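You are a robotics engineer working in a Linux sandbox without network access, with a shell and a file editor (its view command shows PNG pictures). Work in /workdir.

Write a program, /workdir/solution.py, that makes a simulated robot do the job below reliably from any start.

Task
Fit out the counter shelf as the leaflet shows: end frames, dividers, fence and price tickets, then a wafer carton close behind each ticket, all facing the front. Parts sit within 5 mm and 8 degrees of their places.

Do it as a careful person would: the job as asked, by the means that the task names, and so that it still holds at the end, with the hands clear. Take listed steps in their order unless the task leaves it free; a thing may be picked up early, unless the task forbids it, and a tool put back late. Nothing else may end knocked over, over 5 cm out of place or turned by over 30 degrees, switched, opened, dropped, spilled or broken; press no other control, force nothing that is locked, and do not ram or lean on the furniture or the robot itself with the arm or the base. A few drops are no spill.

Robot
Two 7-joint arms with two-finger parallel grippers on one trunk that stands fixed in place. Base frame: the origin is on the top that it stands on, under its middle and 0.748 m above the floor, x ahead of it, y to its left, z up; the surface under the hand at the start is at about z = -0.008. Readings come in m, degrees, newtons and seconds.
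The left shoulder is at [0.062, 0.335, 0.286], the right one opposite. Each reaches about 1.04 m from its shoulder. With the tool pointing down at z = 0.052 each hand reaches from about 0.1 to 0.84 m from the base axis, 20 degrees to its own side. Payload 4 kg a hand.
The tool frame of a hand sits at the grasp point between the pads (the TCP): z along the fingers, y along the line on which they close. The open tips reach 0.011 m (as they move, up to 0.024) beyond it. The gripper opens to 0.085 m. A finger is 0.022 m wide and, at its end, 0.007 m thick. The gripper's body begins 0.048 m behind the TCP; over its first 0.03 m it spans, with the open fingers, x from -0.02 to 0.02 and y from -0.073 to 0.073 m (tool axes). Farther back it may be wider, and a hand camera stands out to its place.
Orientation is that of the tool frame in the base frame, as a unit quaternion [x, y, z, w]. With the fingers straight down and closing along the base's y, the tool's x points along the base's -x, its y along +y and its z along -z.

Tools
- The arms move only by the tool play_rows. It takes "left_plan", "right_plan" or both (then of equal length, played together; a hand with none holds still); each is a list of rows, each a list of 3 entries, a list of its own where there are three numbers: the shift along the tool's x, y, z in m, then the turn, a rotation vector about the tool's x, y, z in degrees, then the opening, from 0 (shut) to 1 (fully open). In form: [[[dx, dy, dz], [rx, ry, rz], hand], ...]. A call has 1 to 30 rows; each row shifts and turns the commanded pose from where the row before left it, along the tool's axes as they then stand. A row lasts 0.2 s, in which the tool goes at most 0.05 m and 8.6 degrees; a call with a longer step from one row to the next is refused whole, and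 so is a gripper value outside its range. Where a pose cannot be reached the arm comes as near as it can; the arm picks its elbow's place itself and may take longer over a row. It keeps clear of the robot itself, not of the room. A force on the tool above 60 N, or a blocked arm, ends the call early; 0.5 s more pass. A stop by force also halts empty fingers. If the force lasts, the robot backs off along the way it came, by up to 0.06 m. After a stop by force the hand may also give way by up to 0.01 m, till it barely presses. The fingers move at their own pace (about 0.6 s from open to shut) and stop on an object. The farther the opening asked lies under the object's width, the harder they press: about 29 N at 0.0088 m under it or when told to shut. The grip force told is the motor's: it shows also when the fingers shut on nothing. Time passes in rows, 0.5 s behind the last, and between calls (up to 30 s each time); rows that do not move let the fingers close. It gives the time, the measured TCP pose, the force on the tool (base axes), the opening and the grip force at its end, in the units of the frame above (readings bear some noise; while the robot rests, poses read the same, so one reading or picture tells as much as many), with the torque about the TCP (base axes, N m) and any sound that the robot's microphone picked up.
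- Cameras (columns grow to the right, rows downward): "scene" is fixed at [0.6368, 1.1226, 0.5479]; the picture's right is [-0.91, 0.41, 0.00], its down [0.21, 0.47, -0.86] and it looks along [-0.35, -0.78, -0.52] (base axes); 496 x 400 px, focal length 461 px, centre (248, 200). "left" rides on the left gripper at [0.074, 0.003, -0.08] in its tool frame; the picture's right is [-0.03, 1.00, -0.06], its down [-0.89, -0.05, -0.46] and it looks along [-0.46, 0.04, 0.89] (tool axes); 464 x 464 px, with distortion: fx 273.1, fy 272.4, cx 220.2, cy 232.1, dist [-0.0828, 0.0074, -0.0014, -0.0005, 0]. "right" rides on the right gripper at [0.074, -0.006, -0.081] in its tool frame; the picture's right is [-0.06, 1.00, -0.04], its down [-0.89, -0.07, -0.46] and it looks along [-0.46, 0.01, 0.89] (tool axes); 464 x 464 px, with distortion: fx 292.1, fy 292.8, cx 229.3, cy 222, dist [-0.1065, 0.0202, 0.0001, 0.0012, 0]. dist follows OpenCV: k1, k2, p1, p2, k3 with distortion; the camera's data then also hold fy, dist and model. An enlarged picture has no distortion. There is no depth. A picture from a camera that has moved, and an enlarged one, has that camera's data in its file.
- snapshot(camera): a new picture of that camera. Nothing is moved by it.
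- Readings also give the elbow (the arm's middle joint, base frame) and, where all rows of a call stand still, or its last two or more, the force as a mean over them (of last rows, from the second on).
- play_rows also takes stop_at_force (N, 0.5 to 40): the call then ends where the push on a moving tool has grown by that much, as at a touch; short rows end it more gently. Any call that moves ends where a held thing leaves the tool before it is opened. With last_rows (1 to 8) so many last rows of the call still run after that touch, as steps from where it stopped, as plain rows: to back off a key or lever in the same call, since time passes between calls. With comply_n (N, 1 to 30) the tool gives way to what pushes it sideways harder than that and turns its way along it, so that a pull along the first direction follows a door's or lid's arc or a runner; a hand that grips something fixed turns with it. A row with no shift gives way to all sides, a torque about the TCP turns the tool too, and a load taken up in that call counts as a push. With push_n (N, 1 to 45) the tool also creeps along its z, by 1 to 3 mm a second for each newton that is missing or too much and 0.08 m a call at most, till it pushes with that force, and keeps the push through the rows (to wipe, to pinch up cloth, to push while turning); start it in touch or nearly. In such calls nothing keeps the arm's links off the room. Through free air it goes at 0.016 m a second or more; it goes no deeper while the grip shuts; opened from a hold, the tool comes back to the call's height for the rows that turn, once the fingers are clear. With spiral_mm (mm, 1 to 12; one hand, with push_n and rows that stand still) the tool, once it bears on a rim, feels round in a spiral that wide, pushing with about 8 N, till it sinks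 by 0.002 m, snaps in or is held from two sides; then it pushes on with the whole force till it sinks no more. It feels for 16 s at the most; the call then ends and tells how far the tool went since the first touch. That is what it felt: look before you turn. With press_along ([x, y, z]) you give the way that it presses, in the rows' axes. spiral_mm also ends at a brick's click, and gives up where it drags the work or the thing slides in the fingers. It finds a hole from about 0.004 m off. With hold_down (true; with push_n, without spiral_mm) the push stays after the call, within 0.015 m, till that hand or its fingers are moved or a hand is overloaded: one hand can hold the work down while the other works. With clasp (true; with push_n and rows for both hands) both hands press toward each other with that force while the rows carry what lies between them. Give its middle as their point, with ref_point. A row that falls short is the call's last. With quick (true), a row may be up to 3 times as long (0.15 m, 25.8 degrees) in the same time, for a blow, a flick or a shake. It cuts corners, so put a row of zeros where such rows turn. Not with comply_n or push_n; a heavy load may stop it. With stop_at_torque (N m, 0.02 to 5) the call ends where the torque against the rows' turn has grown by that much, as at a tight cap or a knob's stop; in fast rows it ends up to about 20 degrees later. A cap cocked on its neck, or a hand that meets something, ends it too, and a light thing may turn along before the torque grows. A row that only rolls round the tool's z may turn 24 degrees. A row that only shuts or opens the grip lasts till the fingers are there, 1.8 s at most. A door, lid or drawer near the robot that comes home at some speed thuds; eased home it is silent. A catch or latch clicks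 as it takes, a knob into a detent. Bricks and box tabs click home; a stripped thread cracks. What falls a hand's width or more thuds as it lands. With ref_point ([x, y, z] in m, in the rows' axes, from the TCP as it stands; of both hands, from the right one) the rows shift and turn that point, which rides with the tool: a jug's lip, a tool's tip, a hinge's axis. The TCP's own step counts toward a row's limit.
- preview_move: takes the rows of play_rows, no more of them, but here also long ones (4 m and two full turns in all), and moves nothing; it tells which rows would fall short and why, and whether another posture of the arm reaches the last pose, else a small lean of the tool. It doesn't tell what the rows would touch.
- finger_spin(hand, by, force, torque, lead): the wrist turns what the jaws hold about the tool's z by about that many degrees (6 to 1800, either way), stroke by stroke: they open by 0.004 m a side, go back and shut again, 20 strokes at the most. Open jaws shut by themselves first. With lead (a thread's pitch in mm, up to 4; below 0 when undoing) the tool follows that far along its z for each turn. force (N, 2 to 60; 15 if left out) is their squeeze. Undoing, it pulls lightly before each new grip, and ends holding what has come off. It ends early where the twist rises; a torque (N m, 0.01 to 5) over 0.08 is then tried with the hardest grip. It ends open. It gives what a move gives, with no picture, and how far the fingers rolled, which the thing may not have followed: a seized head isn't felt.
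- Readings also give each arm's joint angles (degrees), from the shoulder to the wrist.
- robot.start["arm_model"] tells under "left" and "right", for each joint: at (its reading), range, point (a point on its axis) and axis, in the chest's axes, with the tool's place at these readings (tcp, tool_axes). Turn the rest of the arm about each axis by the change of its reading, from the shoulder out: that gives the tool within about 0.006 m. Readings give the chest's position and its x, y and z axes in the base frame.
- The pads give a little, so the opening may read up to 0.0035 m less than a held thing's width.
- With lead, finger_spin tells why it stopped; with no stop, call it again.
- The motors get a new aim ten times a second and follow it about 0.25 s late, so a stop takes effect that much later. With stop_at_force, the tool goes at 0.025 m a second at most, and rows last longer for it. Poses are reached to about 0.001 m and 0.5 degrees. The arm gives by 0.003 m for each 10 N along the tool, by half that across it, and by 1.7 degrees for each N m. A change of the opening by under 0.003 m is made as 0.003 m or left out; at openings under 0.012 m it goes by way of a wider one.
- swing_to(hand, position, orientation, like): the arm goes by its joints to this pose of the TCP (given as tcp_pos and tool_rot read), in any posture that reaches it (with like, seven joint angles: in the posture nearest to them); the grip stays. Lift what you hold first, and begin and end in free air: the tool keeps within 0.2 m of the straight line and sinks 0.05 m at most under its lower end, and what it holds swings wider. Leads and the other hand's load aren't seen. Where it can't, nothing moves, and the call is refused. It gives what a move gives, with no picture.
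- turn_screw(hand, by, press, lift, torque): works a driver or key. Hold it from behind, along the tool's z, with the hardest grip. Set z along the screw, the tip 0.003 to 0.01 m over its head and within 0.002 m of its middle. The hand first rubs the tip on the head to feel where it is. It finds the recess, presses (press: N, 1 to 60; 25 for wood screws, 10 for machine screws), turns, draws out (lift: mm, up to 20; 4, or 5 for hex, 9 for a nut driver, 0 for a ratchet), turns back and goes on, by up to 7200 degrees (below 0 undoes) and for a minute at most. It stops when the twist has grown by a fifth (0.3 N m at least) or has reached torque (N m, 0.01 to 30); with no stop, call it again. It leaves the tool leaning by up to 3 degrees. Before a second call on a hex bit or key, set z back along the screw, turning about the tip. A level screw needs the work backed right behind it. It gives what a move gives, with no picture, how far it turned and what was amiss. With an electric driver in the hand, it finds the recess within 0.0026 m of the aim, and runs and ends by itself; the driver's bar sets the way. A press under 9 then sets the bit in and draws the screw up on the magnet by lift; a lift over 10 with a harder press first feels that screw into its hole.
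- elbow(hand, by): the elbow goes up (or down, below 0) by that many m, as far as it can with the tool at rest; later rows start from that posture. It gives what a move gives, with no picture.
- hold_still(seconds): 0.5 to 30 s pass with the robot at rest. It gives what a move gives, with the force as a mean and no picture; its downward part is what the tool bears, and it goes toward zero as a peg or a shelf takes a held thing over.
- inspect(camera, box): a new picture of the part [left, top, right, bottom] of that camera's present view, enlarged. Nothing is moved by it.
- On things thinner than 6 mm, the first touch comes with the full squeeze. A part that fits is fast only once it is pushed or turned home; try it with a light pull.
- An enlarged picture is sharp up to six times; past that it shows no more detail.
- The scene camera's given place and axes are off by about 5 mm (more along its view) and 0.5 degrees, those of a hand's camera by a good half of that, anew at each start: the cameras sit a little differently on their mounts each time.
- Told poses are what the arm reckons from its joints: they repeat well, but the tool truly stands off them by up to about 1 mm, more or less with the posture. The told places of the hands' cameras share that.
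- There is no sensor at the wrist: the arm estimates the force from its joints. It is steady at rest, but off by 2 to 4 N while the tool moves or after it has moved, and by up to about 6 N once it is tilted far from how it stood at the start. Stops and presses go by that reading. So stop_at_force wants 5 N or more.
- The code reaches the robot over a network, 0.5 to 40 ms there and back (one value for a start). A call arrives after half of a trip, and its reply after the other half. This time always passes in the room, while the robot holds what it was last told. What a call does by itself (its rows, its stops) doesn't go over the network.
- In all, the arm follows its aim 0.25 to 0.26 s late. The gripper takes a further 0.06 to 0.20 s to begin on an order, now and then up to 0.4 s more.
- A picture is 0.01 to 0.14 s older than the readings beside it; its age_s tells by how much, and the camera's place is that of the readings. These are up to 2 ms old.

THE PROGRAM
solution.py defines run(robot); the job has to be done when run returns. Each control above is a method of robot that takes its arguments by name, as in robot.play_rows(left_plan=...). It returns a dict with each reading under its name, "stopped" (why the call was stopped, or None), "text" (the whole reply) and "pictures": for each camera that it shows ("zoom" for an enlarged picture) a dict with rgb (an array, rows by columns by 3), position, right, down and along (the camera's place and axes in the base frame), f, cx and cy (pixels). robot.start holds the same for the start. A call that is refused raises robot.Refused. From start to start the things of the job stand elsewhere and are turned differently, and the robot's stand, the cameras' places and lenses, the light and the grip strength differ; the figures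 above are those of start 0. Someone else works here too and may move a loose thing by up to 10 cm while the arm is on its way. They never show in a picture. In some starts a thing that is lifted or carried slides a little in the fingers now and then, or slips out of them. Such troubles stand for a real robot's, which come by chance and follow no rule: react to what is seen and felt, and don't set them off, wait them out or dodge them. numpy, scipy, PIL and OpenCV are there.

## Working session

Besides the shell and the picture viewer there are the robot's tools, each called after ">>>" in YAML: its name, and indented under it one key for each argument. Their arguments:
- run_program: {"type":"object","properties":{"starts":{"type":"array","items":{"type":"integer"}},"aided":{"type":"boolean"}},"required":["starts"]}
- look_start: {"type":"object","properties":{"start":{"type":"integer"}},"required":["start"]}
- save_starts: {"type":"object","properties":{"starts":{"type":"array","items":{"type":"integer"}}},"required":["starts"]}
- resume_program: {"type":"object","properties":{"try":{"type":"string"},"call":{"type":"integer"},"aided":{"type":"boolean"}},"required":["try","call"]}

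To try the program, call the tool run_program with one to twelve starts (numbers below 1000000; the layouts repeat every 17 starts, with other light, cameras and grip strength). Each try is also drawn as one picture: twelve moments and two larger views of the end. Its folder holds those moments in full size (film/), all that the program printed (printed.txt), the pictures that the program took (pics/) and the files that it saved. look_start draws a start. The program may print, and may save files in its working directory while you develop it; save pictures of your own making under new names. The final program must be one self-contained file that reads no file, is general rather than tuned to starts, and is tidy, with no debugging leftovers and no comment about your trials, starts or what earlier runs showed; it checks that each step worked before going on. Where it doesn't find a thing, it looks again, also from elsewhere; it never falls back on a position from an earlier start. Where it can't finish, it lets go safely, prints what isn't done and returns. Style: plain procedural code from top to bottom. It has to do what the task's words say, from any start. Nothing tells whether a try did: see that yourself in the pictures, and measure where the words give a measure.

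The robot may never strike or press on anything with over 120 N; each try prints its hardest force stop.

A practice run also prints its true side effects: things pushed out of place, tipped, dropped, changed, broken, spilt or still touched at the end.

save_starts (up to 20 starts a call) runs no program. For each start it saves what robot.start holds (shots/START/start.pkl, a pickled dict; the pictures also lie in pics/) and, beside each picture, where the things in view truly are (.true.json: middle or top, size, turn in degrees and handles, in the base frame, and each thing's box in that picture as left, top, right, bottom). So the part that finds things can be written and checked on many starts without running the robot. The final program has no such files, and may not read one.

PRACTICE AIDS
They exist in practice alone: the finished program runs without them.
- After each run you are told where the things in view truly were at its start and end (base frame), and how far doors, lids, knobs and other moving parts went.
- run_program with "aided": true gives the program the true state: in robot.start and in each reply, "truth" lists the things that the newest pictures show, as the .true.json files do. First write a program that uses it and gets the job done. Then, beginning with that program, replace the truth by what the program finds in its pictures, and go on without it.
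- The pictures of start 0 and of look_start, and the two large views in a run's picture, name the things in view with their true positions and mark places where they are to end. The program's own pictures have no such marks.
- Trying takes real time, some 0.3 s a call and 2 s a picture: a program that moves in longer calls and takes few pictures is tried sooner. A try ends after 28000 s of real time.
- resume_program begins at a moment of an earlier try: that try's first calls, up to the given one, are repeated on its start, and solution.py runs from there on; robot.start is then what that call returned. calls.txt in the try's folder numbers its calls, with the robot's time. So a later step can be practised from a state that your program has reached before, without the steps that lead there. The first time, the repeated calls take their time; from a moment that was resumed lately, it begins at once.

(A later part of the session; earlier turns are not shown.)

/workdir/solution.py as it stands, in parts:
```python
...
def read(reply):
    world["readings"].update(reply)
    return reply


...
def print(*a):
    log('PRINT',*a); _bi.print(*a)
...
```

```bash
cd /workdir && cat src/p[0-9]_*.py > solution.py && python3 -m py_compile solution.py && (python3 -m pyflakes solution.py 2>&1 | head); awk 'length>128{print FILENAME": "FNR": "length}' solution.py | head -20; grep -n -i "open(\|pickle\|truth\|start [0-9]\|trial\|debug\|imwrite\|np.load\|np.save\|TODO" solution.py; python3 - <<'EOF'
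import ast,re
s=open('/workdir/solution.py').read(); t=ast.parse(s)
names=[n.name for n in t.body if isinstance(n,(ast.FunctionDef,ast.ClassDef))]
names+=[x.id for n in t.body if isinstance(n,ast.Assign) for tg in n.targets for x in ast.walk(tg) if isinstance(x,ast.Name)]
print('unused',[n for n in names if len(re.findall(r'\b'+n+r'\b',s))<2],'dups',[n for n in set(names) if names.count(n)>1],len(s.splitlines()))
EOF
cat src/p3*.py
```

```text
python3.13: No module named pyflakes
646:            trials = best + width * leeway * np.vstack([np.zeros(6), chance.normal(size=(600, 6))])
647:            places = np.clip(trials @ levers.T + len(offsets) / 2, 0, len(offsets) - 1).astype(int)
648:            scores = widened.ravel()[places + starts].mean(1) - 0.002 * (((moved + trials) / leeway) ** 2).sum(1)
649:            best = trials[scores.argmax()]
unused ['run'] dups [] 2102


# ---------------------------------------------------------------- pictures

def view_from(picture, hand):
    told = np.eye(4)
    told[:3] = np.column_stack([picture[key] for key in ("right", "down", "along", "position")])
    return {"rgb": picture["rgb"], "hand": hand, "told": told, "maps": {},
            "focal": np.array([picture["f"], picture.get("fy", picture["f"])]),
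            "centre": np.array([picture["cx"], picture["cy"]]) - 0.5,
            "dist": picture.get("dist"),
            "hands": [(tool_pose(h), grip_width(h)) for h in HANDS],
            "other arm": arm_solids(OTHER[hand])}


def camera_pose(view):
    return view["told"] @ world["mount error"][view["hand"]]


def project(view, points):
    """Pixel places (column, row) of points given in the base frame."""
    local = carry(inverse(camera_pose(view)), points)
    flat = local[..., :2] / np.maximum(local[..., 2:], 1e-3)
    if view["dist"] is not None:
        k1, k2, p1, p2, k3 = view["dist"]
        x, y = np.moveaxis(np.clip(flat, -1.6, 1.6), -1, 0)
        r2 = np.minimum(x * x + y * y, 2.5)
        flat = flat * (1 + r2 * (k1 + r2 * (k2 + r2 * k3)))[..., None] + np.stack(
            [2 * p1 * x * y + p2 * (r2 + 2 * x * x), 2 * p2 * x * y + p1 * (r2 + 2 * y * y)], -1)
    return flat * view["focal"] + view["centre"]


def lens_at(hand, pose):
    """What is needed to project into this hand's camera with the tool at this pose."""
    return dict(world["lens"][hand], told=pose @ world["mount"][hand])


def look(hand, points=None):
    """A picture from this hand's camera, enlarged round the points if there are any."""
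    if points is not None:
        side = world["lens"][hand]["rgb"].shape[0]
        pixels = np.clip(project(lens_at(hand, tool_pose(hand)), points), 0, side)
        half = max(np.ptp(pixels, axis=0).max() / 2 + 14, side / 12)
        if half < 0.42 * side:
            middle = np.clip((pixels.min(0) + pixels.max(0)) / 2, half, side - half)
            box = [int(round(v)) for v in (*(middle - half), *(middle + half))]
            return view_from(world["robot"].inspect(camera=hand, box=box)["pictures"]["zoom"], hand)
    return view_from(world["robot"].snapshot(camera=hand)["pictures"][hand], hand)


def sample(image, pixels):
    return map_coordinates(image, [pixels[..., 1], pixels[..., 0]], order=1, mode="nearest")


def hidden_by_hands(view):
    mask = np.zeros(view["rgb"].shape[:2], np.uint8)
    for pose, opening in view["hands"]:
        for prism in hand_prisms(opening):
            points = carry(pose, prism.reshape(-1, 3))
            if carry(inverse(camera_pose(view)), points)[:, 2].min() > 0.004:
                pixels = np.round(np.clip(project(view, points), -2e4, 2e4) * 8).astype(np.int32)
                cv2.fillConvexPoly(mask, cv2.convexHull(pixels), 1, shift=3)
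    mask = cv2.dilate(mask, np.ones((3, 3), np.uint8), iterations=5)
    mask[:2] = mask[-2:] = mask[:, :2] = mask[:, -2:] = 1
    return mask


def picture_map(view, name):
    """One figure for each pixel: whether a hand hides it, how bright or dark it is, or how like a colour."""
    if name not in view["maps"]:
        r, g, b = np.moveaxis(view["rgb"] / world["cast"][view["hand"]], -1, 0)
        if name == "hidden":
            image = hidden_by_hands(view)
        elif name == "bright":
            image = (r + g + b) / 3
        elif name == "dark":
            image = -0.5 * np.log(np.maximum(np.maximum(r, g), b) + 15)
        else:
            excess = {"red": r - g - np.abs(g - b) / 2, "yellow": np.minimum(r, g) - b,
                      "green": 1.4 * (g - np.maximum(r, b)), "purple": 1.3 * (np.minimum(b, 1.5 * r) - g)}[name]
            image = np.maximum(excess / 150, 0)
        view["maps"][name] = image.astype(np.float32)
    return view["maps"][name]


def flatten(view, name, middle, half, step):
    """A map of the picture laid onto the level square round middle; columns along x, rows along y."""
    ticks = np.arange(-round(half / step), round(half / step) + 1) * step
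    x, y = np.meshgrid(ticks, ticks)
    points = np.stack([x, y, 0 * x], -1) + middle
    return sample(picture_map(view, name), project(view, points)), points


def looked_at(view, height):
    """Where the middle of the picture's free part meets a level plane."""
    camera = camera_pose(view)
    ray = camera[:3, :3] @ np.r_[(np.array([0.5, 0.4]) * view["rgb"].shape[0] - view["centre"]) / view["focal"], 1]
    return camera[:3, 3] + ray * (height - camera[2, 3]) / ray[2]


# ---------------------------------------------------------------- finding the shelf

def rim_likeness(image, step):
    """How much each place of a flattened picture looks like the bright rim of a socket."""
    inner, outer = world["scale"] * RIM_INNER, world["scale"] * RIM_OUTER
    ticks = np.arange(-round(0.009 / step), round(0.009 / step) + 1) * step
    radius = np.hypot(*np.meshgrid(ticks, ticks))
    disc = (radius < outer + 0.002).astype(np.float32)
    disc /= disc.sum()
    rim = np.clip((radius - inner) / 0.001 + 0.5, 0, 1) * np.clip((outer - radius) / 0.001 + 0.5, 0, 1)
    rim -= (rim * disc).sum()
    spread = cv2.filter2D(image ** 2, -1, disc) - cv2.filter2D(image, -1, disc) ** 2
    return cv2.filter2D(image, -1, rim * disc) / np.sqrt((np.abs(spread) + 9) * (rim ** 2 * disc).sum())


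def guess_shelf(views, least):
    """Pose and scale of the shelf from the pattern of at least so many of its sockets, or None."""
    height, rims = world["counter"] + SOCKETS[0, 2] * world["scale"], np.zeros(0, complex)
    for view in views:
        image, points = flatten(view, "bright", looked_at(view, height), 0.36, 0.001)
        likeness = rim_likeness(image, 0.001)
        peaks = (likeness == maximum_filter(likeness, 11)) & (likeness > 0.35)
        new = (points[peaks] @ (1, 1j, 0))[np.argsort(-likeness[peaks])[:10 + 50 // len(views)]]
        rims = np.r_[rims, new[np.abs(new[:, None] - rims).min(1, initial=1) > 0.005]]
    pattern = SOCKETS @ (1, 1j, 0)
    most, best = least - 1, None
    for a, b in itertools.permutations(rims, 2):
        factor = (b - a) / (pattern[2] - pattern[0])
        if 0.82 < abs(factor) < 1.18:
            for first in (0, 1, 2, 5, 6, 7):
                gaps = np.abs((a + factor * (pattern - pattern[first]))[:, None] - rims)
                hit = gaps.min(1) < 0.005
                if hit.sum() > most and hit[10:].any():
                    most, best = hit.sum(), np.polyfit(pattern[hit], rims[gaps.argmin(1)[hit]], 1)
    if best is None:
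        return None
    factor, origin = best
    return shift(origin.real, origin.imag, world["counter"]) @ turn("z", np.angle(factor, deg=True)), abs(factor)


def find_rims(view, search):
    """The numbers and pixel places of the sockets seen within search of where they should be."""
    angles = np.linspace(0, 2 * np.pi, 48, endpoint=False)
    spokes = np.column_stack([np.cos(angles), np.sin(angles), 0 * angles])
    numbers, pixels = [], []
    for number, middle in enumerate(carry(world["shelf"], world["scale"] * SOCKETS)):
        if sample(picture_map(view, "hidden"), project(view, middle + 0.008 * spokes)).any():
            continue
        image, points = flatten(view, "bright", middle, search + 0.009, 0.0003)
        likeness = rim_likeness(image, 0.0003)[30:-30, 30:-30]
        if likeness.max() < 0.55:
            continue
        points = points[30:-30, 30:-30].reshape(-1, 3)
        middle = points[np.argmax(likeness.ravel() - 8 * length(points - middle))]
        offset = 0
        for radius, sign in ((RIM_INNER, 1), (RIM_OUTER, -1)):
            radii = radius * world["scale"] + np.linspace(-0.001, 0.001, 41)
            profiles = sample(picture_map(view, "bright"), project(view, middle + radii[:, None, None] * spokes))
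            slopes = sign * gaussian_filter1d(profiles, 5, axis=0, order=1, mode="nearest")
            offset = offset + radii[slopes.argmax(0)] @ spokes / len(spokes)
        numbers.append(number)
        pixels.append(project(view, middle + offset))
    return np.array(numbers, int), np.reshape(pixels, (-1, 2))


def rim_misses(view, numbers, pixels, shelf):
    """About how far, in millimetres, the sighted sockets lie from those of a shelf at this pose."""
    points = carry(shelf, world["scale"] * SOCKETS[numbers])
    return (300 * (project(view, points) - pixels) / view["focal"]).ravel()


def calibrate(hand, views, measure_kit):
    """Fit the camera's seat on its mount together with the shelf's pose. Returns the mean miss in mm.

    The arm's own error at each picture is fitted as well, and held small.
    """
    stiffness = np.r_[[20] * 3, [12] * 3, [0] * 5 if measure_kit else [50, 50, 120, 30, 1e4],
                      np.tile([170] * 3 + [50] * 3, len(views))]
    for search in (0.021, 0.008, 0.003):
        sightings = [(view, *find_rims(view, search)) for view in views]
        if sum(len(numbers) >= 4 for _, numbers, _ in sightings) < 4:
            return np.inf
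        shelf, scale = world["shelf"], world["scale"]

        def misses(x):
            world["mount error"][hand] = nudge(x)
            world["shelf"] = shelf @ nudge([*x[6:9], 0, 0, x[9]])
            world["scale"] = scale + x[10]
            return np.concatenate([stiffness * x] + [
                rim_misses(*sighting, world["shelf"] @ nudge(arm_error))
                for sighting, arm_error in zip(sightings, x[11:].reshape(-1, 6))])

        best = least_squares(misses, np.zeros(len(stiffness)), loss="soft_l1", f_scale=0.2, x_scale=1e-3).x
        miss = np.abs(misses(best)).mean()
    return miss


def shelf_is_gone(views):
    """Whether the shelf's sockets fail to show where they should be in plain view."""
    ring = RIM_OUTER * np.array([turn("z", angle)[:3, 0] for angle in range(0, 360, 30)])
    rims = carry(world["shelf"], world["scale"] * (SOCKETS[:, None] + ring)).reshape(-1, 3)
    due = 0
    for view in views:
        covered = screened(camera_pose(view)[:3, 3], rims, np.vstack([scenery(), view["other arm"]]))
        covered |= sample(picture_map(view, "hidden"), project(view, rims)) > 0
        due += (covered.reshape(len(SOCKETS), -1).mean(1) < 0.3).sum()
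    return sum(len(find_rims(view, 0.003)[0]) for view in views) < (due - 2) / 8


def shelf_drift(views):
    """The level shift and turn that brings the shelf to where its sockets are seen, or None if too few are."""
    sightings = [(view, *find_rims(view, 0.005)) for view in views]
    if len({number for _, numbers, _ in sightings for number in numbers}) < 4:
        return None

    def misses(x):
        shelf = world["shelf"] @ nudge([x[0], x[1], 0, 0, 0, x[2]])
        return np.concatenate([x * (30, 30, 20)] + [rim_misses(*sighting, shelf) for sighting in sightings])

    x, y, angle = least_squares(misses, np.zeros(3), loss="soft_l1", f_scale=0.3, x_scale=1e-3).x
    return nudge([x, y, 0, 0, 0, angle])


# ---------------------------------------------------------------- finding the parts

def face_edges(kind, normal):
    """The four edges of a box's face, each as a row of points in the part's frame."""
    box = corners(size_of(kind))
    face = box[(box - box.mean(0)) @ normal > 0][[0, 1, 3, 2]]
    return [np.linspace(a + 0.001 * unit(b - a), b + 0.001 * unit(a - b), 6 + int(length(a - b) / 0.003))
            for a, b in zip(face, np.roll(face, 1, 0))]


def outline(kind, eye, up):
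    """Points of a part's outline as seen from the eye, and the outward direction at each; all in its frame.

    Of a box, the upper face stands out by its light, and faces seen at a flat angle lose their colour.
    """
    points, outward = [np.zeros((0, 3))], [np.zeros((0, 3))]
    if kind in BARS:
        for a, b, radius in wires_of(kind):
            spine = beads(a, b, max(length(b - a) / 27, 0.004 if radius > 0.0013 else 0.008))
            across = unit(np.cross(b - a, spine - eye))
            for side in (across, -across):
                free = ~screened(eye, spine + (radius + 0.001) * side, part_body(kind)[0], beyond=1)
                points.append((spine + radius * side)[free])
                outward.append(side[free])
    else:
        for normal in np.vstack([np.eye(3), -np.eye(3)]):
            edges = face_edges(kind, normal)
            middle, upper = np.vstack(edges).mean(0), normal @ up == np.abs(up).max()
            for edge in edges if normal @ unit(eye - middle) > (0.1 if upper else 0.45) else []:
                across = unit(np.cross(edge[-1] - edge[0], edge - eye))
                across *= np.sign(((edge - middle) * across).sum(1))[:, None]
                free = upper | ~screened(eye, edge + 0.0001 * across, part_body(kind)[0], beyond=1)
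                points.append(edge[free])
                outward.append(across[free])
    return np.vstack(points), np.vstack(outward)


def edge_profiles(part, pose, view, solids, offsets):
    """The visible outline in the base frame, how much like the part's edge the picture is at these
    offsets across it, and the share of the outline that is visible."""
    eye = camera_pose(view)[:3, 3]
    points, outward = outline(part["kind"], carry(inverse(pose), eye), pose[2, :3])
    points, outward = carry(pose, points), outward @ pose[:3, :3].T
    seen = sample(picture_map(view, "hidden"), project(view, points)) == 0
    seen &= ~screened(eye, points, np.vstack([solids, view["other arm"]]))
    points, outward = points[seen], outward[seen]
    pixels = project(view, points[:, None] + outward[:, None] * offsets[:, None])
    blur = max(0.7 * length(pose[:3, 3] - eye) / view["focal"][0], 0.0003) / (offsets[1] - offsets[0])
    profiles = sample(picture_map(view, part["colour"]), pixels)
    drop = np.maximum(-3 * blur * gaussian_filter1d(profiles, blur, axis=1, order=1, mode="nearest"), 0)
    likeness = drop / (drop + 0.1)
    likeness[sample(picture_map(view, "hidden"), pixels) > 0] = 0.15
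    return points, outward, likeness, seen.sum() / max(len(seen), 1)


def polish(part, pose, views, leeway, pivot=None, rounds=5):
    """Fit a part's outline to the pictures. The leeway is three shifts and three turns in the pivot's axes.

    Returns the pose, the share of the visible outline that lies on an edge, and the share that is visible.
    """
    pivot = middle_of(part["kind"], pose) if pivot is None else pivot
    leeway = np.r_[leeway[:3], np.radians(leeway[3:])] + 1e-9
    solids = scenery(without=part)
    step, moved = 0.0002, np.zeros(6)
    offsets = step * np.arange(-110, 111)
    for spread in (*0.5 ** np.arange(rounds), 0):
        now = pivot @ nudge(moved)
        sights = [edge_profiles(part, now @ inverse(pivot) @ pose, view, solids, offsets) for view in views]
        points, outward, likeness = (np.vstack([sight[i] for sight in sights]) for i in range(3))
        if len(points) < 12:
            return pose, 0.0, 0.0
        outward = outward @ now[:3, :3]
        levers = np.hstack([outward, np.cross(carry(inverse(now), points), outward)]) / step
        starts = np.arange(len(points)) * len(offsets)
        best = np.zeros(6)
        for width in spread * 0.6 ** np.arange(5 if spread else 0):
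            slack = 0.25 * width * length(levers * leeway).mean()
            widened = gaussian_filter1d(maximum_filter1d(likeness, 1 + 2 * int(slack), axis=1), 0.5 + slack, axis=1)
            trials = best + width * leeway * np.vstack([np.zeros(6), chance.normal(size=(600, 6))])
            places = np.clip(trials @ levers.T + len(offsets) / 2, 0, len(offsets) - 1).astype(int)
            scores = widened.ravel()[places + starts].mean(1) - 0.002 * (((moved + trials) / leeway) ** 2).sum(1)
            best = trials[scores.argmax()]
        moved += best
    on_edge = likeness[:, np.abs(offsets) < 0.0007].max(1) > 0.4
    return now @ inverse(pivot) @ pose, on_edge.mean(), np.mean([sight[3] for sight in sights])


def fit_standing(part, pose, views):
    """Polish the pose of a part that stands on the floor of its seat, where a thin one may lean a little."""
    twist = 0.15 / size_of(part["kind"])[0]
    if part["kind"] != "carton":
        return polish(part, pose, views, (0.003, 0.002, 0.001, 3, twist / 4, twist), pivot=pose @ shift(z=0.01), rounds=4)
    return polish(part, stood_up(part, pose), views, (0.003, 0.003, 0.0005, 0, 0, twist), rounds=4)


def fit_lying(part, pose, views):
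    """Polish the pose of a part that lies flat on the side that is now most nearly down."""
    middle = middle_of(part["kind"], pose)
    axis = max(np.vstack([middle[:3, :3].T, -middle[:3, :3].T]), key=lambda each: each[2])
    pivot = shift(*middle[:3, 3])
    level = about(pivot, nudge([0, 0, 0, *unit(np.cross(axis, UP)) * np.arccos(min(axis[2], 1))]))
    return polish(part, level @ pose, views, (0.003, 0.003, 0.003, 0, 0, 0.15 / max(size_of(part["kind"]))), pivot, rounds=4)


def traces(view, colour, level):
    """The pixels that may lie on a wire, or on the edge of a face of this colour."""
    image = cv2.GaussianBlur(picture_map(view, colour), (0, 0), 0.7)
    patch = cv2.getStructuringElement(cv2.MORPH_ELLIPSE, (1 + 2 * int(view["focal"][0] / 45),) * 2)
    cross = cv2.getStructuringElement(cv2.MORPH_CROSS, (3, 3))
    if colour == "dark":
        return cv2.dilate(cv2.morphologyEx(image, cv2.MORPH_TOPHAT, patch), cross) > level
    return cv2.morphologyEx(image, cv2.MORPH_GRADIENT, np.ones((3, 3), np.uint8)) > level


def carve(part, views, middle, heights, level):
    """The points of free space round middle that lie on such traces in most of the pictures."""
    pitch = 0.0025
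    ticks = np.arange(-0.24, 0.24, pitch)
    layer = np.stack(np.meshgrid(ticks + middle[0], ticks + middle[1], [world["counter"]]), -1).reshape(-1, 3)
    verdicts = [np.where(picture_map(view, "hidden") > 0, 0, 2.0 * traces(view, part["colour"], level) - 1)
                for view in views]
    solids, cloud = scenery(without=part), []
    for height in np.arange(*heights, pitch):
        points, hits, misses = layer + height * UP, np.zeros(len(layer)), np.zeros(len(layer))
        for view, verdict in zip(views, verdicts):
            columns, rows = np.clip(project(view, points) + 0.5, 0, len(verdict) - 1).astype(int).T
            hits, misses = hits + (verdict[rows, columns] > 0), misses + (verdict[rows, columns] < 0)
            alive = misses <= len(views) // (5 if part["kind"] in BARS else 3)
            points, hits, misses = points[alive], hits[alive], misses[alive]
        points = points[hits >= 3 + (misses > 0)]
        cloud.append(points[distances(points, solids).min(0) > 0.0025])
    return np.vstack(cloud)


def nestle(kind, model, cloud, upright):
    """Different poses of the part at which these of its points lie within the cloud, the best first."""
    tree, count = cKDTree(cloud), 1000
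    model = model[chance.choice(len(model), 48, replace=False)] - size_of(kind)[2] / 2 * UP
    turns = Rotation.from_quat(chance.normal(size=(count, 4)) * ((0, 0, 1, 1) if upright else 1)).as_matrix()
    middles = cloud[chance.integers(len(cloud), size=count)] - turns @ model.mean(0)
    if upright:
        middles[:, 2] = world["counter"] + SUPPLY_FLOOR + size_of(kind)[2] / 2
    free = np.array([1, 1, 0 if upright else 1])
    for radius in np.geomspace(0.03, 0.004, 16):
        points = model @ turns.transpose(0, 2, 1) + middles[:, None]
        misses, nearest = tree.query(points, eps=0.3, distance_upper_bound=3 * radius)
        weights = (1e-9 + 1 / (1 + (misses / radius) ** 2))[..., None]
        weights /= weights.sum(1, keepdims=True)
        targets = points + (cloud[nearest % len(cloud)] - points) * free
        source, target = (weights * points).sum(1), (weights * targets).sum(1)
        overlap = ((targets - target[:, None]) * weights * free).transpose(0, 2, 1) @ ((points - source[:, None]) * free)
        left, _, right = np.linalg.svd(overlap + np.diag(1.0 - free) + 1e-7 * np.eye(3))
        left[:, :, 2] *= np.linalg.det(left @ right)[:, None]
        turns = left @ right @ turns
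        middles = (left @ right @ (middles - source)[..., None])[..., 0] + target
    underside = (kind not in BARS) & (turns[:, 2] @ model.mean(0) < 0)
    poses, taken = [], []
    for i in np.argsort(np.clip(misses, 0.002, 0.006).mean(1) + underside)[:300]:
        if all(other.query(points[i])[0].max() > 0.008 for other in taken):
            pose = shift(*middles[i])
            pose[:3, :3] = turns[i]
            poses.append(pose @ shift(z=-size_of(kind)[2] / 2))
            taken.append(cKDTree(carry(poses[-1], part_body(kind)[1])))
    return poses


def share_of_others(part, pose):
    """The share of a wire part at this pose that runs along other parts, whose wires look just the same."""
    body = carry(pose, part_body(part["kind"])[1])
    return (part["kind"] in BARS) * (distances(body, other_parts(part)) < 0.004).any(0).mean()


def detect(part, views, middle, upright, least_score=0.6):
    """The pose of a part somewhere round middle, or None. Upright means as it stands in the supply."""
    kind, heights = part["kind"], (0.002, 0.2)
    leeway = (0.004, 0.004, 0.001, 3, 0.3, 4) if upright else (0.005, 0.005, 0.005, 8, 6, 6)
    if kind == "fence":
        leeway = (*leeway[:4], leeway[4] / 3, leeway[5] / 3)
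    if kind in BARS:
        models = [part_body(kind)[1]]
    elif upright:
        models, heights = [np.vstack(face_edges(kind, UP))], SUPPLY_FLOOR + size_of(kind)[2] + np.array([-0.002, 0.003])
    else:
        models = [np.vstack(face_edges(kind, normal)) for normal in np.eye(3)[kind == "ticket":]]
    best, found = 0.0, None
    for level in (0.17, 0.12, 0.24, 0.08):
        cloud = carve(part, views, middle, heights, level)
        for model in models if len(cloud) > 30 else []:
            for pose in nestle(kind, model, cloud, upright)[:5]:
                pose, match, seen = polish(part, pose, views, leeway, rounds=3)
                inside = (distances(carry(pose, part_body(kind)[1]), scenery(without=part)) < 0.001).any(0)
                score = match * min(1, 0.6 + seen) - max(inside.mean(), share_of_others(part, pose))
                if score > best:
                    best, found = score, pose
        if best > 0.8:
            break
    return found if best > least_score else None


def print_misfit(part, pose, views):
    """How badly the bands of print on a box at this pose agree with the pictures."""
    heights = np.linspace(0.07, 0.93, 44)
    x, z = np.meshgrid(np.linspace(-0.41, 0.41, 50), heights)
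    solids, misfit = scenery(without=part), 0.0
    for side, view in itertools.product((-1, 1), views):
        points = carry(pose, np.stack([x, 0 * x + side / 2, z], -1) * size_of(part["kind"]))
        eye, pixels = camera_pose(view)[:3, 3], project(view, points)
        covered = screened(eye, points.reshape(-1, 3), np.vstack([solids, view["other arm"]])).reshape(x.shape)
        seen = maximum_filter1d((covered + sample(picture_map(view, "hidden"), pixels)).max(1), 7) == 0
        face = np.log(15 + np.dstack([sample(view["rgb"][..., i] * 1.0, pixels) for i in range(3)]))
        fine, coarse = (cv2.GaussianBlur(face, (0, 0), sigmaX=sigma, sigmaY=1.2) for sigma in (1, 5))
        busy = np.clip(np.log2(length(fine - coarse).mean(1) / 0.025 + 1e-6) / 3, 0, 1)
        tone = fine.mean((1, 2))
        light = np.clip((tone - gaussian_filter1d(tone * seen, 6) / gaussian_filter1d(seen + 1e-6, 6)) / 0.1, -1, 1)
        busy_print, light_print = (np.interp(10 * heights, range(1, 10), row) for row in PRINTS[part["kind"], side])
        facing = side * pose[:3, 1] @ unit(eye - points.mean((0, 1)))
        by_row = (busy - busy_print) ** 2 + (light - light_print) ** 2 / 3
        misfit += np.clip(2.5 * facing - 0.4, 0, 1) * (seen * by_row).mean()
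    return misfit
```

```bash
cd /workdir && sed -i 's/\btrials\b/guesses/g' src/p3_vision.py && cat src/p[0-9]_*.py > solution.py && python3 -c "import solution; print(solution.run)" && cp solution.py /tmp/final_v2.py && md5sum solution.py && tail -12 solution.py
```

```text
<function run at 0x7f2c061a8f40>
781195911fcb432eb88b62ba502e33fd  solution.py
        attempt(review)
        if all(map(is_placed, world["parts"])):
            return


def run(robot):
    begin(robot)
    fit_out()
    for hand in reversed(HANDS):
        attempt(park, hand)
    undone = [name_of(part) for part in world["parts"] or list_parts() if not is_placed(part)]
    print("Not done: " + ", ".join(undone) + "." if undone else "The shelf is fitted out.")
```

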